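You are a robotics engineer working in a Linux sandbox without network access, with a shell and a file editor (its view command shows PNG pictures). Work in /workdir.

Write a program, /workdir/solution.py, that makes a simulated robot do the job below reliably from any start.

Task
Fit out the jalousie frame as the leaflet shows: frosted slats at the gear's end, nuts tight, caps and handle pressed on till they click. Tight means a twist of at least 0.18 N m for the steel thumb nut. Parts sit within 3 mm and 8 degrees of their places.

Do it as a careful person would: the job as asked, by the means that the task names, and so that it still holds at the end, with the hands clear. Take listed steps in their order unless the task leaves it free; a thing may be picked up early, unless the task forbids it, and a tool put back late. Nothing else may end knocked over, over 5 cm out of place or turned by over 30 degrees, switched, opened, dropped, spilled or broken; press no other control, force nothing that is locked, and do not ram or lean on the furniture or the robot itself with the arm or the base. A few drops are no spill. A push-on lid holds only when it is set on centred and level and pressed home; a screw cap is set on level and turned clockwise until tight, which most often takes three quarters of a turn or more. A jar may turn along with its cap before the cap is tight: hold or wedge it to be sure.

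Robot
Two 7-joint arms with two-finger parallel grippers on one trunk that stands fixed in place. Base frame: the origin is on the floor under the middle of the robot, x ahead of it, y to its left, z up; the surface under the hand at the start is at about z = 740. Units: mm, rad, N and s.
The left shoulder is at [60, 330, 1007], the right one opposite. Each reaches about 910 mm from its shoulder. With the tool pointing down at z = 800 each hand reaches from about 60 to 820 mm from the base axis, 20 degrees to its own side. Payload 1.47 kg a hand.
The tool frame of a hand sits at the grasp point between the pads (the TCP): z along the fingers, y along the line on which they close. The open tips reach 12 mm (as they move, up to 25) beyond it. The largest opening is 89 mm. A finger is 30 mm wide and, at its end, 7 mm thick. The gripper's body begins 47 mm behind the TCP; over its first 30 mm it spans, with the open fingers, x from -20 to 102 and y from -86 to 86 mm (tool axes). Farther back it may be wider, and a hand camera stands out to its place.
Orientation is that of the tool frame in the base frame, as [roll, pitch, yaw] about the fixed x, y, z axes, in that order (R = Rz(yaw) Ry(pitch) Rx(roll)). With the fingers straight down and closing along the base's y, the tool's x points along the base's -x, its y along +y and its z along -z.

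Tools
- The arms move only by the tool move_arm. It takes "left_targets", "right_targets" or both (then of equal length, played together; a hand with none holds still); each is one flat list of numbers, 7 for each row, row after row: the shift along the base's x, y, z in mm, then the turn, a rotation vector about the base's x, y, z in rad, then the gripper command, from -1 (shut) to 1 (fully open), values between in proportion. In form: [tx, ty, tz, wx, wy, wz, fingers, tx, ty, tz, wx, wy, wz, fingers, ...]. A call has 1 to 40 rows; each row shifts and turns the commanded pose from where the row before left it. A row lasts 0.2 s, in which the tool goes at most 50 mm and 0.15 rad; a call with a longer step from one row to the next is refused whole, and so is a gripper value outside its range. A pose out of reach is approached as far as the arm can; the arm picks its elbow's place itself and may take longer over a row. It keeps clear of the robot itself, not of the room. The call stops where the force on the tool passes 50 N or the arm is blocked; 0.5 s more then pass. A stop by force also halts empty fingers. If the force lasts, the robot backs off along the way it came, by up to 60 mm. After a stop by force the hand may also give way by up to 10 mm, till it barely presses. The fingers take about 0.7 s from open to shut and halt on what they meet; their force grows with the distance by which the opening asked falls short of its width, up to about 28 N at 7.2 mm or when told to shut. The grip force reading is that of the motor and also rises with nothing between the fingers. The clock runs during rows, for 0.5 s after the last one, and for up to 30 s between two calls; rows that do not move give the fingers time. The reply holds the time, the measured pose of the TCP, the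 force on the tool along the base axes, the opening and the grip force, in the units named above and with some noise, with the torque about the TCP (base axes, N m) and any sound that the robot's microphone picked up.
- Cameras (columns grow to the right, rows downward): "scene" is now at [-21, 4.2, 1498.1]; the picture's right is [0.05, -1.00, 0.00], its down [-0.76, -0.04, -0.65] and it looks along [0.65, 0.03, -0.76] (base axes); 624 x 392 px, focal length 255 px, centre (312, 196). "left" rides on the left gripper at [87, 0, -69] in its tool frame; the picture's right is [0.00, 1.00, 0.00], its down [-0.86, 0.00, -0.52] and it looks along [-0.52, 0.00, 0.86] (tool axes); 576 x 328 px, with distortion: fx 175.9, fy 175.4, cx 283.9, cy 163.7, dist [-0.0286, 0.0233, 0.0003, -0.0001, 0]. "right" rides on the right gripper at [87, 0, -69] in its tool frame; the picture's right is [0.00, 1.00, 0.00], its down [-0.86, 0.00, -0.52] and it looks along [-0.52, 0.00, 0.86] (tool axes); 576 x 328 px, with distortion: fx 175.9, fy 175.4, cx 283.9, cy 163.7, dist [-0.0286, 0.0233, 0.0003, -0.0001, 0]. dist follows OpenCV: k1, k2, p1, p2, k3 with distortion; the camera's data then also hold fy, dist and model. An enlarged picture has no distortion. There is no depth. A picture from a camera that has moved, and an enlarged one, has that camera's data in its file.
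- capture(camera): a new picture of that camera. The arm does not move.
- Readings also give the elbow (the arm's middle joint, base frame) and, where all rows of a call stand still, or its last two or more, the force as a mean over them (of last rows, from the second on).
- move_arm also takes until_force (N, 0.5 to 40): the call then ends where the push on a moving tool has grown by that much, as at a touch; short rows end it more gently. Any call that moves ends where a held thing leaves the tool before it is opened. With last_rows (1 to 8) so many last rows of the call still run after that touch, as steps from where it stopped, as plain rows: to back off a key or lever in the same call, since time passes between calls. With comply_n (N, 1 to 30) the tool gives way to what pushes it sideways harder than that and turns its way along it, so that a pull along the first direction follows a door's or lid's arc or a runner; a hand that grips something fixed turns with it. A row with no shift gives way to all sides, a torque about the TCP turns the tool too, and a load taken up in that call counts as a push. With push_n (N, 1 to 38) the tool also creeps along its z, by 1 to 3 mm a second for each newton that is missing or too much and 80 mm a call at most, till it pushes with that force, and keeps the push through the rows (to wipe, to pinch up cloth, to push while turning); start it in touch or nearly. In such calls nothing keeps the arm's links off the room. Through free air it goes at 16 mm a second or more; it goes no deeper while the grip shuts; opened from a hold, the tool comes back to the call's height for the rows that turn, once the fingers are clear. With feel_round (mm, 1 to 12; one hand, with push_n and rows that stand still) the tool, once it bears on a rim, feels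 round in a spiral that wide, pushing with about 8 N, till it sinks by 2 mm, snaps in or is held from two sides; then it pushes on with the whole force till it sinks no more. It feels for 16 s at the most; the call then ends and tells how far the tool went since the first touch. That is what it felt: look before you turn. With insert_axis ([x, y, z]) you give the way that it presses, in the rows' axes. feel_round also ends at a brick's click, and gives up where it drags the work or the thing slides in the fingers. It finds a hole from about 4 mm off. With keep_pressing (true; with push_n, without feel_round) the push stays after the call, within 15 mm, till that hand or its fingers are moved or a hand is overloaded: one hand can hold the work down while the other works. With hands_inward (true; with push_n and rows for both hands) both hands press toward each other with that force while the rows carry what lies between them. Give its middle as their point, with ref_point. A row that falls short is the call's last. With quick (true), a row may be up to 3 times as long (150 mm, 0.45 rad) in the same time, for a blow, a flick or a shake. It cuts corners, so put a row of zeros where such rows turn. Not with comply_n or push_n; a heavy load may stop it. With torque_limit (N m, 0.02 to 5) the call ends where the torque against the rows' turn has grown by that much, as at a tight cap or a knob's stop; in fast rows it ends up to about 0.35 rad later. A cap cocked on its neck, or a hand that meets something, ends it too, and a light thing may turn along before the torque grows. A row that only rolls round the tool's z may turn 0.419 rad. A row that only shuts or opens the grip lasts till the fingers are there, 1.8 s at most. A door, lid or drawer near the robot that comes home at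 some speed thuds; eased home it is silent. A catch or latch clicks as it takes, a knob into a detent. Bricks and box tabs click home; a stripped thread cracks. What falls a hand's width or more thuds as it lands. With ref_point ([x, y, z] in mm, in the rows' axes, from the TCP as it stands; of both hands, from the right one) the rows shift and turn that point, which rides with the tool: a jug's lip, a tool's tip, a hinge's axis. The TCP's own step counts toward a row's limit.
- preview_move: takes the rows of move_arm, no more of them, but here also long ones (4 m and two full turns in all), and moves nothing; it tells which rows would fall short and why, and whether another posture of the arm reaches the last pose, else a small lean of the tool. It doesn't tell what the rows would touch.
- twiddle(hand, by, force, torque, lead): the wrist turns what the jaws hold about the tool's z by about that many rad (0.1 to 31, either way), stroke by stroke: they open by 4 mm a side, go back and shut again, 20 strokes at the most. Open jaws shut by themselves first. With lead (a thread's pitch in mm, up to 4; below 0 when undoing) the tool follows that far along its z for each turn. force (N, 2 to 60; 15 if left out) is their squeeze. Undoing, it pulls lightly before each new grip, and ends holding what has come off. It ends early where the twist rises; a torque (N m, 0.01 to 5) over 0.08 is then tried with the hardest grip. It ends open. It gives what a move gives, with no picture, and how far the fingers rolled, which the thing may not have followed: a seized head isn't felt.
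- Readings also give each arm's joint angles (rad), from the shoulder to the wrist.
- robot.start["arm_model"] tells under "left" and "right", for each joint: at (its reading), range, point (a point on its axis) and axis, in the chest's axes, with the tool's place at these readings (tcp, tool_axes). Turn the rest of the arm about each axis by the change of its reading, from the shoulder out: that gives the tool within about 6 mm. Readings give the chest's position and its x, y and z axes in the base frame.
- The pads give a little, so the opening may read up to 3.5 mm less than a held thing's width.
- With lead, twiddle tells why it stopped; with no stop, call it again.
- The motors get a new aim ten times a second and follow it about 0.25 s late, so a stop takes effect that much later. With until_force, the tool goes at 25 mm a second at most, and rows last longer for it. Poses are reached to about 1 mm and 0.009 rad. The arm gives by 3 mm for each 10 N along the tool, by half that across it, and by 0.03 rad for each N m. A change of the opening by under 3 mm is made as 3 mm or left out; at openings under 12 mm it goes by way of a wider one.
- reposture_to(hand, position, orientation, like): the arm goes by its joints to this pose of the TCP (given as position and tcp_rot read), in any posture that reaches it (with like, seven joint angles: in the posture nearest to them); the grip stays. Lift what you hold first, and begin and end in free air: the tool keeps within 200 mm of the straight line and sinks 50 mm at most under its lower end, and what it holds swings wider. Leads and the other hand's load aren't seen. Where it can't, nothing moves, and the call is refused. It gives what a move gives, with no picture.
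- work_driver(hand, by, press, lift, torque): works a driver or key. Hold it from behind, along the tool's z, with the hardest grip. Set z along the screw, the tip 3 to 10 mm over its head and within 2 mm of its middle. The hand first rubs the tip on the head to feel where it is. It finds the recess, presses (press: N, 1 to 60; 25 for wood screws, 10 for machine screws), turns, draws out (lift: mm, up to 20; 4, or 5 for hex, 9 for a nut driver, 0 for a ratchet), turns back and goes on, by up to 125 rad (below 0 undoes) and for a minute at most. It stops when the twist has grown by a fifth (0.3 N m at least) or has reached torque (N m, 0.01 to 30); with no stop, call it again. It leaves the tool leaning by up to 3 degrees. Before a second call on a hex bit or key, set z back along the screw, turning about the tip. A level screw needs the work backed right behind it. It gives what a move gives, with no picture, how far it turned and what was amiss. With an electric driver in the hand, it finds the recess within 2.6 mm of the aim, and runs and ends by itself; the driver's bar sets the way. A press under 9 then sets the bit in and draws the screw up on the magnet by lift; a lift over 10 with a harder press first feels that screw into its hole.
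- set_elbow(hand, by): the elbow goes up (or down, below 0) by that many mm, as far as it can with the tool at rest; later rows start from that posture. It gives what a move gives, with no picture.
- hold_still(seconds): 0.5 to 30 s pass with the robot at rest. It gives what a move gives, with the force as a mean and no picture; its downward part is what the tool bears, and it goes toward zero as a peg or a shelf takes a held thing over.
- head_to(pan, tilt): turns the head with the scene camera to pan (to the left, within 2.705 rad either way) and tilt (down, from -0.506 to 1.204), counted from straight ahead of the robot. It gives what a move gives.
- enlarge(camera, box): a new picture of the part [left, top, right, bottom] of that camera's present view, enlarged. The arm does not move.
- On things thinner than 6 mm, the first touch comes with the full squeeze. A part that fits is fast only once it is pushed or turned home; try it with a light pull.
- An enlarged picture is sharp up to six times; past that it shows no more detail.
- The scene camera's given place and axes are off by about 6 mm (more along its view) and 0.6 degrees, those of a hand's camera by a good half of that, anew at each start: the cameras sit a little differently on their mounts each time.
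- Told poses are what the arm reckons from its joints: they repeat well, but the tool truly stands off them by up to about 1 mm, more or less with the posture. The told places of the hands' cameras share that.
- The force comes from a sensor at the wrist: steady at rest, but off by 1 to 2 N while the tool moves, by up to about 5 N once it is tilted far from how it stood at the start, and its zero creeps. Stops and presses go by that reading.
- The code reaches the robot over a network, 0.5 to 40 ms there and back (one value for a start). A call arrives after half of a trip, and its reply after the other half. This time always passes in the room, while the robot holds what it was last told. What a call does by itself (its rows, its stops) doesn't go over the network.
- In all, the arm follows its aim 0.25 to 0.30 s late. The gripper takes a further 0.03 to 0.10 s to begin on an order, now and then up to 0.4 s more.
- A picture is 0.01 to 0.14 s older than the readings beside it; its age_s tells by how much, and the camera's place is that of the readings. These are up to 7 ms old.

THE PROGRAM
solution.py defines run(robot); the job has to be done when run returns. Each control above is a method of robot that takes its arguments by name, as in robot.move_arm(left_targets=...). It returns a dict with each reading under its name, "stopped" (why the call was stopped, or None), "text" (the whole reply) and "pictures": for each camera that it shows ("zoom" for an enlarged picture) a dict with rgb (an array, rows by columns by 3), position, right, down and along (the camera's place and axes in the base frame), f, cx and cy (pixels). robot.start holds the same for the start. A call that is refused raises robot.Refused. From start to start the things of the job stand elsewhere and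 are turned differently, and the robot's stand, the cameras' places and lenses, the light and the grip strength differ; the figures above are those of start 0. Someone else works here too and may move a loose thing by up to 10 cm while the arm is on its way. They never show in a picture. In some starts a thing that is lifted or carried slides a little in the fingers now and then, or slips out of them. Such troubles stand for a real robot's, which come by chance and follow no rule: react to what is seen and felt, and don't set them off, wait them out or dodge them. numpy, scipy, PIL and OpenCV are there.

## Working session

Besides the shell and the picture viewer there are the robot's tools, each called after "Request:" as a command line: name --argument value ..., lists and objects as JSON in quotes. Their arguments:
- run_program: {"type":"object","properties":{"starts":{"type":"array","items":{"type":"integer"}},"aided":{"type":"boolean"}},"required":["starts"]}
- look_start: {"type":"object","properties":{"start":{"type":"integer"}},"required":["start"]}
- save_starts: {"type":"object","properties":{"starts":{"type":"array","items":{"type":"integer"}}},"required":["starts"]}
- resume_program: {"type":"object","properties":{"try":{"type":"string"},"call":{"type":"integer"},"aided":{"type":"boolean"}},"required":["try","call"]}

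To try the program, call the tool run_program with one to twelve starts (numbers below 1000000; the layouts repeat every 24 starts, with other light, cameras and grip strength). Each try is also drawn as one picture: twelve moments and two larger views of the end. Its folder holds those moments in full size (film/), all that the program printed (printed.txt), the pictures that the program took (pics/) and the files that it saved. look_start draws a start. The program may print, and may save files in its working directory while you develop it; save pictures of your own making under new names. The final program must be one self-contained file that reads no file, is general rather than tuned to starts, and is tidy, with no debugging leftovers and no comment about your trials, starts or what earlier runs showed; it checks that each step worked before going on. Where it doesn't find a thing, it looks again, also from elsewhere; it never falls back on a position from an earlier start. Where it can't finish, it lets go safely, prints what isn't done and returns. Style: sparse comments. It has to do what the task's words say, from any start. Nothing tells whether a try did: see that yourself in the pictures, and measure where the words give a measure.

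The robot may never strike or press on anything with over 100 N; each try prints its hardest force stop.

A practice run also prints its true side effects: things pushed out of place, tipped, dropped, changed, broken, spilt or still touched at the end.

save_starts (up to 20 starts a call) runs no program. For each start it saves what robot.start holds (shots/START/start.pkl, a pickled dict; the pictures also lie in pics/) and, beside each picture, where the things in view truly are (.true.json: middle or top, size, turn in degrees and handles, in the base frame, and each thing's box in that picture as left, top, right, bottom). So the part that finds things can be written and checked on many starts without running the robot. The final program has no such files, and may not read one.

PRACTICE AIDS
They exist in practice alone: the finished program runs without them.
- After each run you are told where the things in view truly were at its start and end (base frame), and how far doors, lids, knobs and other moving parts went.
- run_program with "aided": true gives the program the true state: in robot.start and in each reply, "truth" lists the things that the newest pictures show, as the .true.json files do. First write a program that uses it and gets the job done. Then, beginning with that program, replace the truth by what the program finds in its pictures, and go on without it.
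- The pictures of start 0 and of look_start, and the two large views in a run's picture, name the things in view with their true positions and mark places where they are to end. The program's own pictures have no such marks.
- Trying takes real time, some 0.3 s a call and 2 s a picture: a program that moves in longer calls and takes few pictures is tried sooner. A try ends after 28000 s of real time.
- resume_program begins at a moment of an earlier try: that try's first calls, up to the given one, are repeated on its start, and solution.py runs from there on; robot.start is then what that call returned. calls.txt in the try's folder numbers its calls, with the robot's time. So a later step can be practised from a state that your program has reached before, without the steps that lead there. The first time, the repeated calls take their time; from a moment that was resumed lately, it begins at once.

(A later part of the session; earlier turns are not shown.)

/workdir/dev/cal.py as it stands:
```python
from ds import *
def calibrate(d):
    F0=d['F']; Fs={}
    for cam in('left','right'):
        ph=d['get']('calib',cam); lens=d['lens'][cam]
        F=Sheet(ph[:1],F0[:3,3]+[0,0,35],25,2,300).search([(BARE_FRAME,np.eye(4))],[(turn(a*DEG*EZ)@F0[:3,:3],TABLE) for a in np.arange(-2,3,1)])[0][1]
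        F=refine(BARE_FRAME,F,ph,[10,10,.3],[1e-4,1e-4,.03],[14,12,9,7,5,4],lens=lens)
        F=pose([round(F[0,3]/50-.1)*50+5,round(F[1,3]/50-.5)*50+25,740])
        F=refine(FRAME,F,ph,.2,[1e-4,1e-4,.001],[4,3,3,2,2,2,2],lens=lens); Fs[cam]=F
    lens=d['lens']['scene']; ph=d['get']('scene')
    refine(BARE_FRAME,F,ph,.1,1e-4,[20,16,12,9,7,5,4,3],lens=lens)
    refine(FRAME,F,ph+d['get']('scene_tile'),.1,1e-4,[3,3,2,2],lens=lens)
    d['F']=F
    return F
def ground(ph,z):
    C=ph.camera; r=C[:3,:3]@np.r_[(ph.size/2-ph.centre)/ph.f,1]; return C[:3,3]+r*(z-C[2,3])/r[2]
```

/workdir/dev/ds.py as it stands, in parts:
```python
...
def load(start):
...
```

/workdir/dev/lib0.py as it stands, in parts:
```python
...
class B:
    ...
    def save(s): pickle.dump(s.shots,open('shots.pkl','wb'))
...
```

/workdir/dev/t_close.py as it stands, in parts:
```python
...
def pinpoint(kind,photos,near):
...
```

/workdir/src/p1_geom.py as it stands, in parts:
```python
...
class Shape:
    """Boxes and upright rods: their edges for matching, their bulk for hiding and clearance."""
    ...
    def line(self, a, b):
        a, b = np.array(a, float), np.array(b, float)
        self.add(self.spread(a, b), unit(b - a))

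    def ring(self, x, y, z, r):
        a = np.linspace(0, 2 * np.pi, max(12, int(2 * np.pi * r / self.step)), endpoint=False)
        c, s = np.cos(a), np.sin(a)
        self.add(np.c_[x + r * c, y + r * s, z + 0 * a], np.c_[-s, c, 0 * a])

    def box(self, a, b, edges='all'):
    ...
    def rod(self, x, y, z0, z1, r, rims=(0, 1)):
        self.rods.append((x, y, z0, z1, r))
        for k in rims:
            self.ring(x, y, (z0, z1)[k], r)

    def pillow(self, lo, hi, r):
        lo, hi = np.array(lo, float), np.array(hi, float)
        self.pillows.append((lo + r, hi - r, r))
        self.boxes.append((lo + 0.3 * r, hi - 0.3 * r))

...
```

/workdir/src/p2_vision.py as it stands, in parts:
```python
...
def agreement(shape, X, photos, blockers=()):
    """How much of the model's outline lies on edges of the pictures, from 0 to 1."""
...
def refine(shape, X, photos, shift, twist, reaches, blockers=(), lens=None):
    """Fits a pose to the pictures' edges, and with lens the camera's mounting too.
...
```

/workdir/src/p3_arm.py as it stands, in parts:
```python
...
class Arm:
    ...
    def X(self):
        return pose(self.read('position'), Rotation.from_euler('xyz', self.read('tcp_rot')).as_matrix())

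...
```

View /workdir/pics/m1.png

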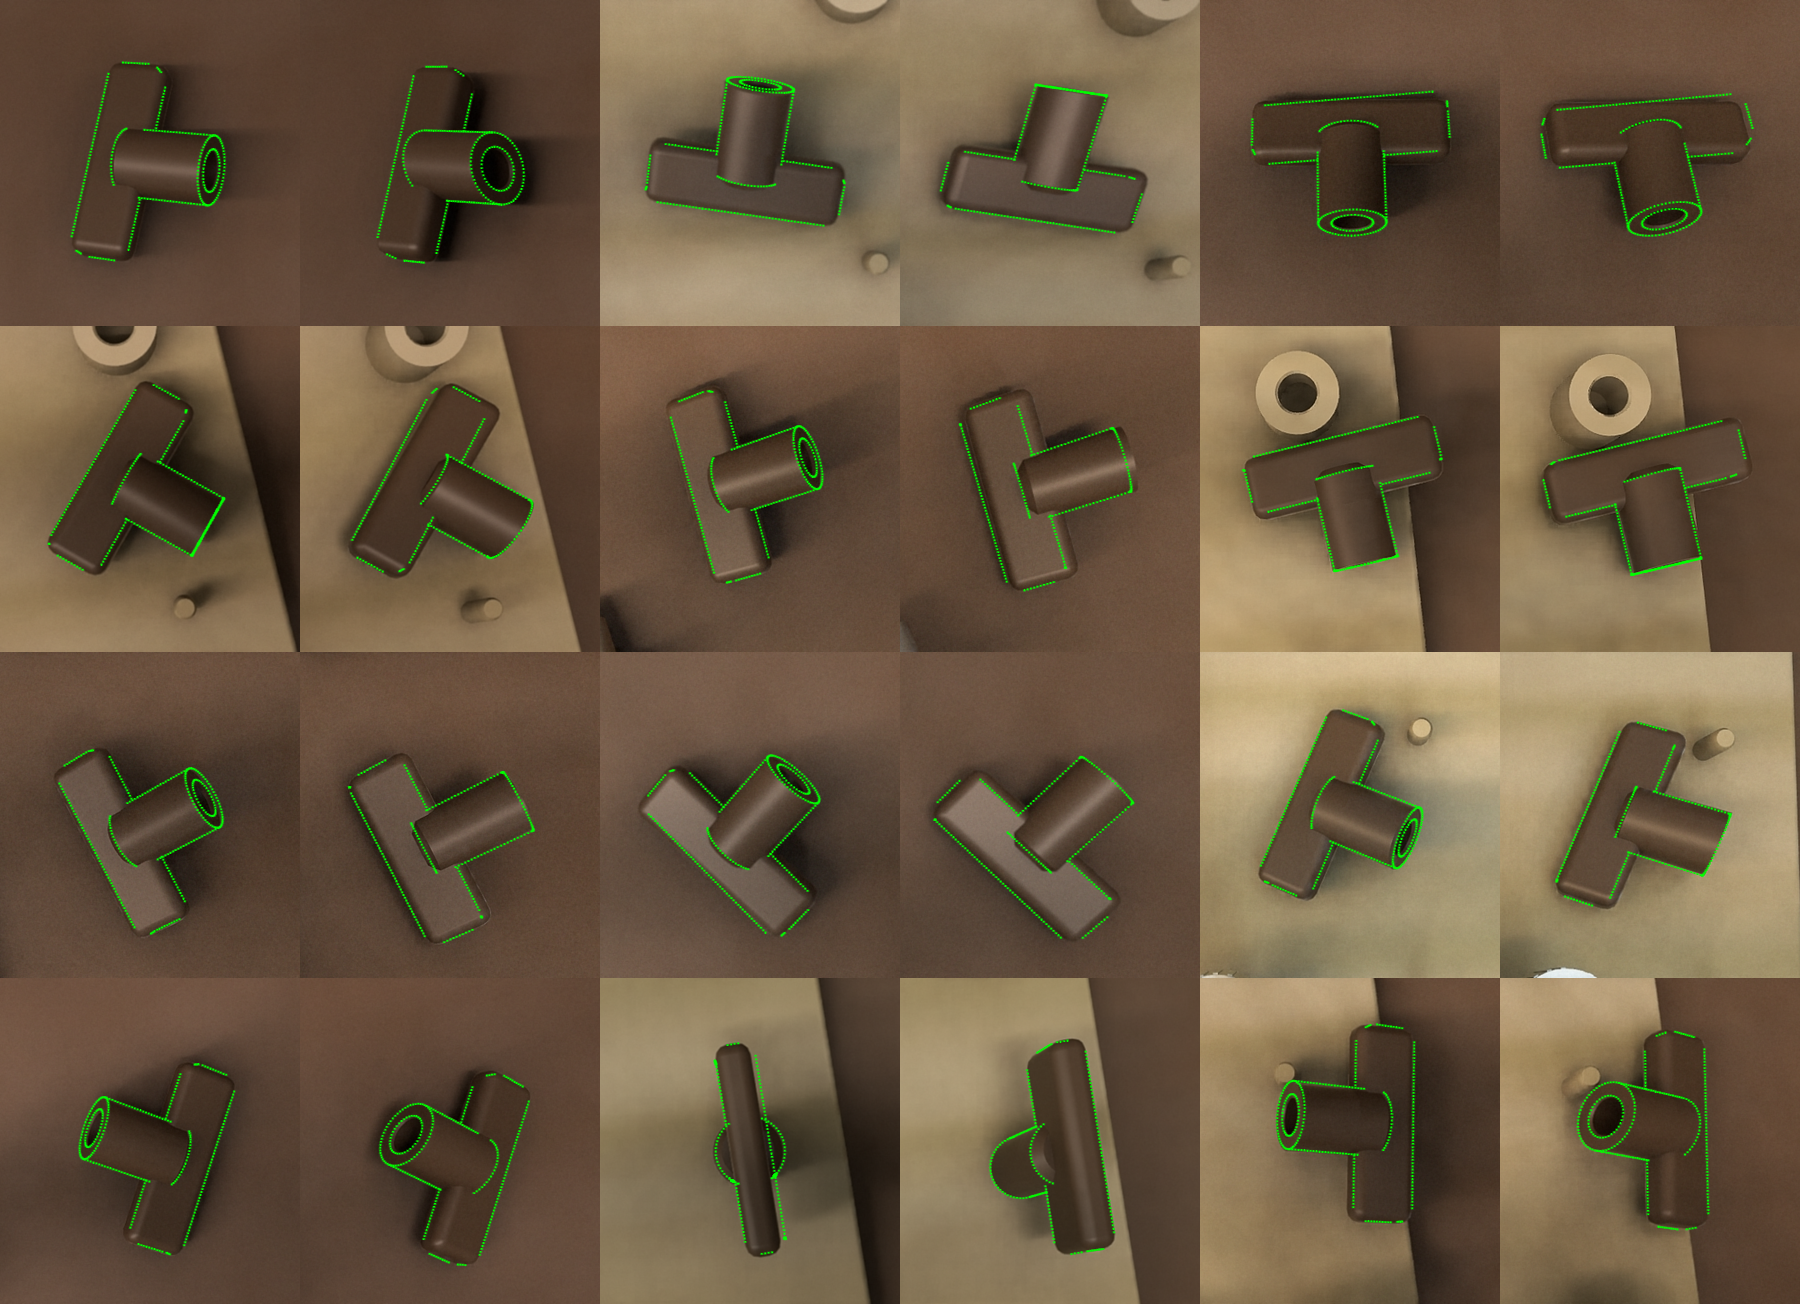

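```bash
cd /workdir/dev; cat > t_dims.py <<'E'
from t_close import *
def mk(kind,p):
    s=Shape(1.0)
    if kind=='handle':
        s.rod(0,0,p['z0'],p['z1'],p['r']); s.ring(0,0,p['z0'],p['h']); s.pillow([-p['L'],-p['t'],p['b0']],[p['L'],p['t'],p['b1']],p['pr'])
    if kind=='housing':
        s.rod(0,0,p['z0'],p['z1'],p['r']); s.ring(0,0,p['z1'],p['h']); s.box([-34,-p['w'],p['z0']],[34,p['w'],p['e']],'none')
        for side in(-1,1):
            s.rod(side*p['x'],0,p['z0'],p['e2'],p['er']); s.ring(side*p['x'],0,p['e2'],p['eh'])
            for z in(p['z0'],p['e']): s.line([-34,side*p['w'],z],[34,side*p['w'],z])
    if kind=='spindle':
        s.rod(0,0,p['z0'],p['w0'],p['r0']); s.rod(0,0,p['w0'],p['w1'],p['r']); s.rod(0,0,p['w1'],p['z1'],p['r1'])
    if kind=='nut':
        s.rod(0,0,p['z0'],p['m'],p['r0']); s.rod(0,0,p['m'],p['z1'],p['r']); s.ring(0,0,p['z0'],p['h']); s.ring(0,0,p['z1'],p['h'])
    if kind=='cap':
        s.rod(0,0,p['z0'],p['m'],p['r']); s.rod(0,0,p['m'],p['z1'],p['r1'],rims=(1,))
    return s
P0=dict(handle=dict(z0=-16,z1=6.8,r=8,h=4.9,L=24,t=4.2,b0=2.2,b1=16,pr=3),housing=dict(z0=-13.5,z1=13.5,r=17,h=5.3,w=10,e=-8.3,e2=-8.3,x=40,er=10.5,eh=4.4),
 spindle=dict(z0=-27,w0=-15,w1=6,z1=27,r0=4,r=8.9,r1=4),nut=dict(z0=-16,m=5,z1=16,r0=7.5,r=12.6,h=4),cap=dict(z0=-9,m=7,z1=9,r=7.5,r1=5.5))
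for kind in sys.argv[1].split(','):
  inst=[]
  for s in range(12):
    d=load(s); calibrate(d)
    for tag in dict.fromkeys(x['tag'] for x in d['data'] if x['tag'][0]=='close' and NAMES[x['tag'][1]]==kind):
        ph=d['get'](tag); sc,X=pinpoint(kind,ph,np.array(tag[2]))
        if sc>0.5 and len(inst)<14 and (kind!='cap' or s>len(inst)-2): 
            X[2,3]=tag[2][2]+(0.4 if kind=='housing' else 0); inst.append([X,ph])
  p=dict(P0[kind])
  def ev(p,fit=False):
    sh=mk(kind,p)
    if fit:
        for I in inst:
            z=I[0][2,3]; I[0]=refine(sh,I[0],I[1],[2,2,.02],.1,(1.5,1,.7,.7)); I[0][2,3]=z
    return np.mean([agreement(sh,X,ph) for X,ph in inst])
  for step in(.5,.3,.3,.15,.15):
    best=ev(p,True)
    for k in p:
        for sg in(1,-1):
            for _ in range(3):
                q=dict(p); q[k]+=sg*step; e=ev(q)
                if e>best: best,p=e,q
                else: break
    print(kind,round(best,3),{k:round(v,2) for k,v in p.items()},flush=True)
E
(python3 t_dims.py handle,nut,cap > /tmp/a.txt &  python3 t_dims.py housing,spindle > /tmp/b.txt; wait); cat /tmp/a.txt /tmp/b.txt
```

```text
Still running in the background as job /tmp/bash_jobs.1000/903586349f09 (pid 2073).bash:  2078 Killed                     python3 t_dims.py housing,spindle > /tmp/b.txt
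```

```bash
cd /workdir; python3 - <<'E'
from PIL import Image
a=Image.open('pics/m2.png'); b=Image.open('pics/m3.png'); print(a.size,b.size)
M=Image.new('RGB',(1800,656+656)); M.paste(a.crop((0,328,1800,984)),(0,0)); M.paste(b.crop((0,0,1728,656)),(0,656)); M.save('pics/m.png')
E
```

```text
(1800, 1304) (1728, 2608)
```

View /workdir/pics/m.png

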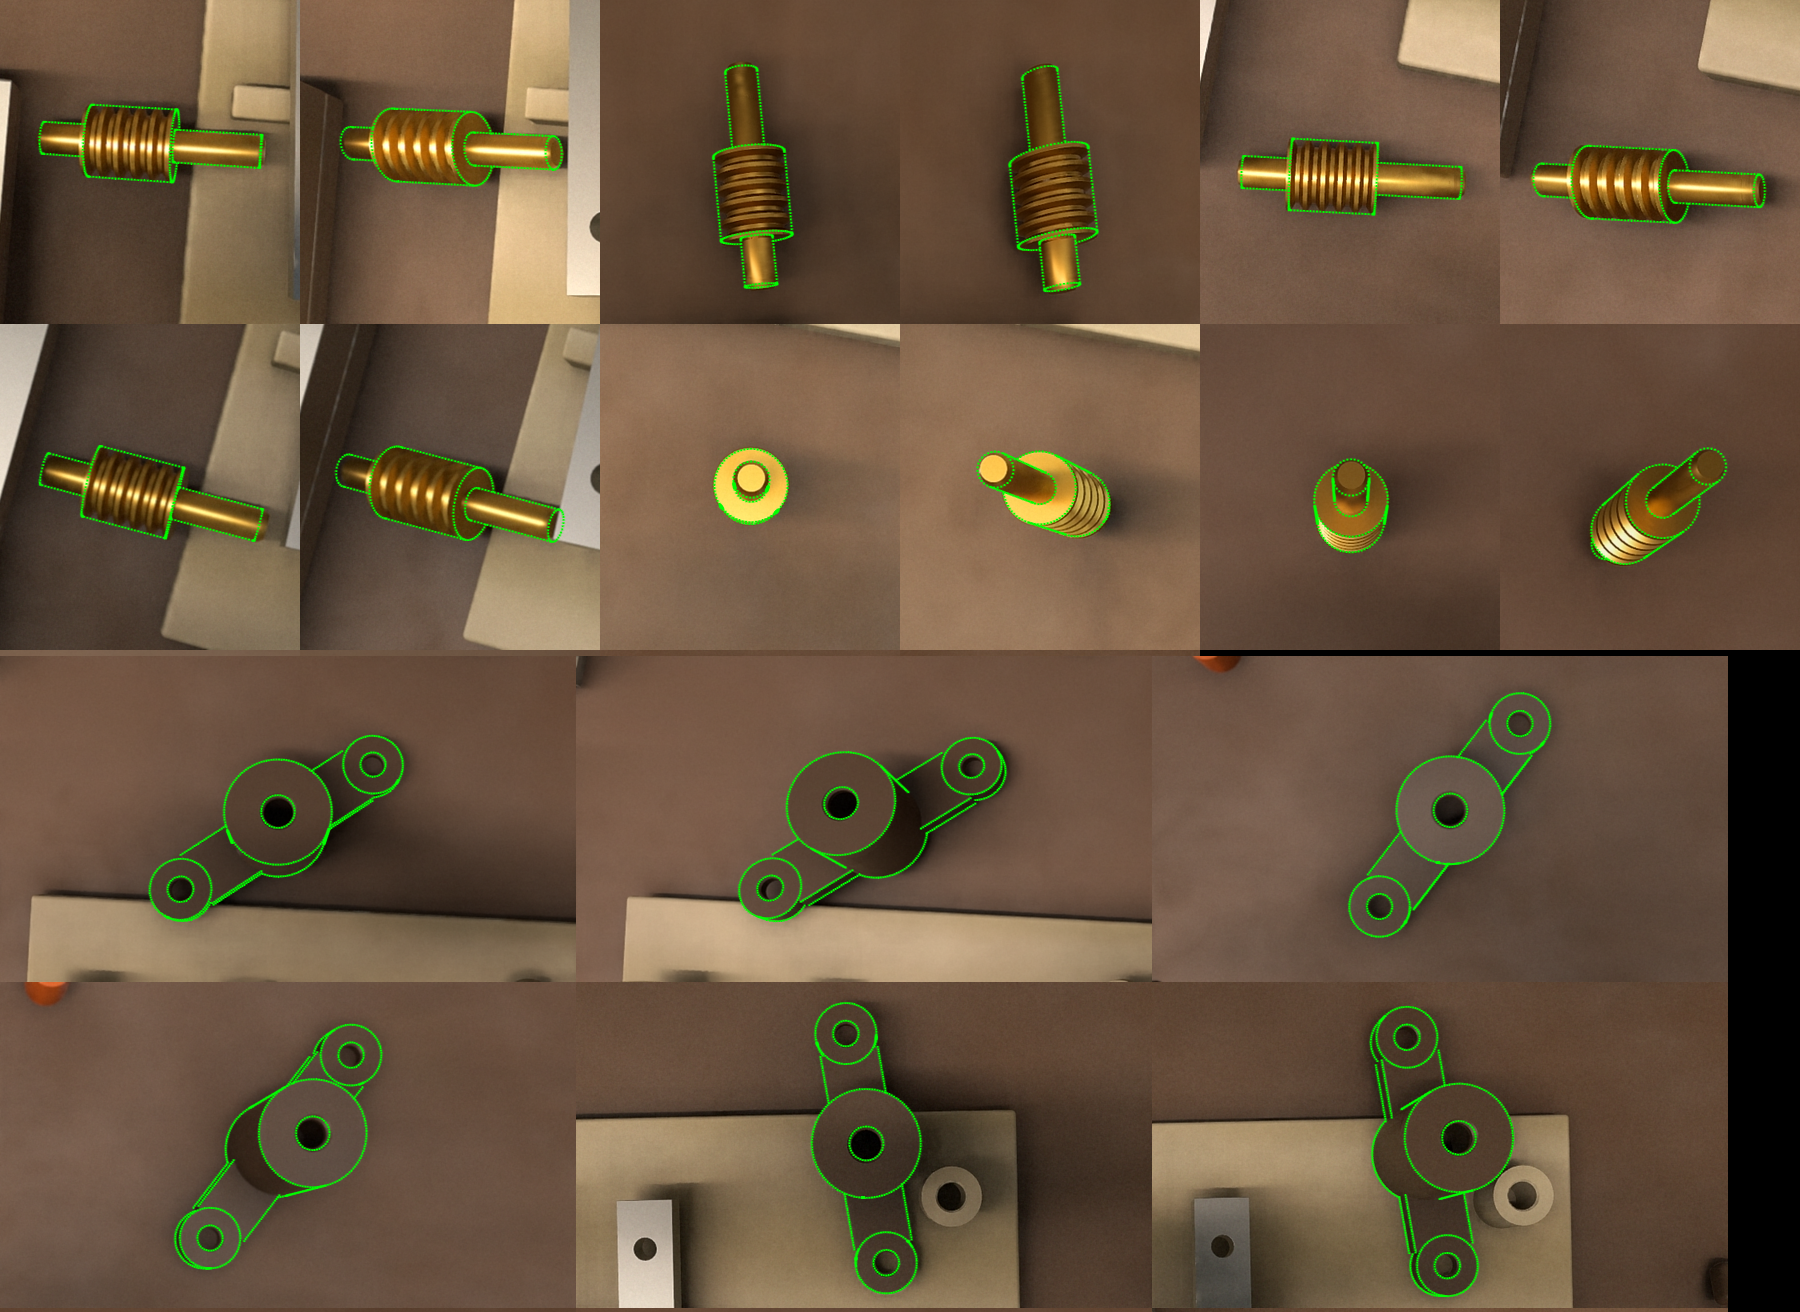

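```bash
cat /tmp/a.txt /tmp/b.txt; cd /workdir/dev; sed -i 's/    d=load(s); calibrate(d)$/    d=None; __import__("gc").collect(); d=load(s); calibrate(d)/' t_dims.py; timeout 500 python3 t_dims.py spindle
```

```text
handle 0.609 {'z0': -16, 'z1': 6.3, 'r': 8, 'h': 4.9, 'L': 24, 't': 4.2, 'b0': 2.2, 'b1': 16, 'pr': 3}
handle 0.623 {'z0': -16, 'z1': 6.3, 'r': 8, 'h': 4.9, 'L': 24, 't': 4.2, 'b0': 2.2, 'b1': 16, 'pr': 3}
handle 0.625 {'z0': -16, 'z1': 6.3, 'r': 8, 'h': 4.9, 'L': 24, 't': 4.2, 'b0': 2.2, 'b1': 16, 'pr': 3}
handle 0.64 {'z0': -15.85, 'z1': 6.3, 'r': 7.85, 'h': 4.45, 'L': 23.85, 't': 4.05, 'b0': 2.05, 'b1': 16, 'pr': 3}
handle 0.643 {'z0': -15.85, 'z1': 6.3, 'r': 7.85, 'h': 4.45, 'L': 23.85, 't': 4.05, 'b0': 2.05, 'b1': 16, 'pr': 3}
nut 0.641 {'z0': -16, 'm': 5, 'z1': 16, 'r0': 7.5, 'r': 12.6, 'h': 3.5}
nut 0.643 {'z0': -16, 'm': 5, 'z1': 16, 'r0': 7.5, 'r': 12.6, 'h': 3.5}
nut 0.643 {'z0': -16, 'm': 5, 'z1': 16, 'r0': 7.5, 'r': 12.6, 'h': 3.5}
nut 0.644 {'z0': -16, 'm': 5, 'z1': 16, 'r0': 7.35, 'r': 12.6, 'h': 3.35}
nut 0.646 {'z0': -16, 'm': 5, 'z1': 16, 'r0': 7.35, 'r': 12.6, 'h': 3.5}
spindle 0.684 {'z0': -27, 'w0': -15, 'w1': 6, 'z1': 26.5, 'r0': 4, 'r': 8.9, 'r1': 4}
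spindle 0.686 {'z0': -27, 'w0': -15, 'w1': 6, 'z1': 26.5, 'r0': 3.7, 'r': 8.9, 'r1': 4}
spindle 0.687 {'z0': -27.3, 'w0': -15, 'w1': 6, 'z1': 26.5, 'r0': 3.7, 'r': 8.9, 'r1': 4}
spindle 0.687 {'z0': -27.15, 'w0': -15, 'w1': 6, 'z1': 26.35, 'r0': 3.7, 'r': 8.9, 'r1': 4}
spindle 0.687 {'z0': -27.15, 'w0': -15, 'w1': 6, 'z1': 26.35, 'r0': 3.7, 'r': 8.9, 'r1': 4}
```

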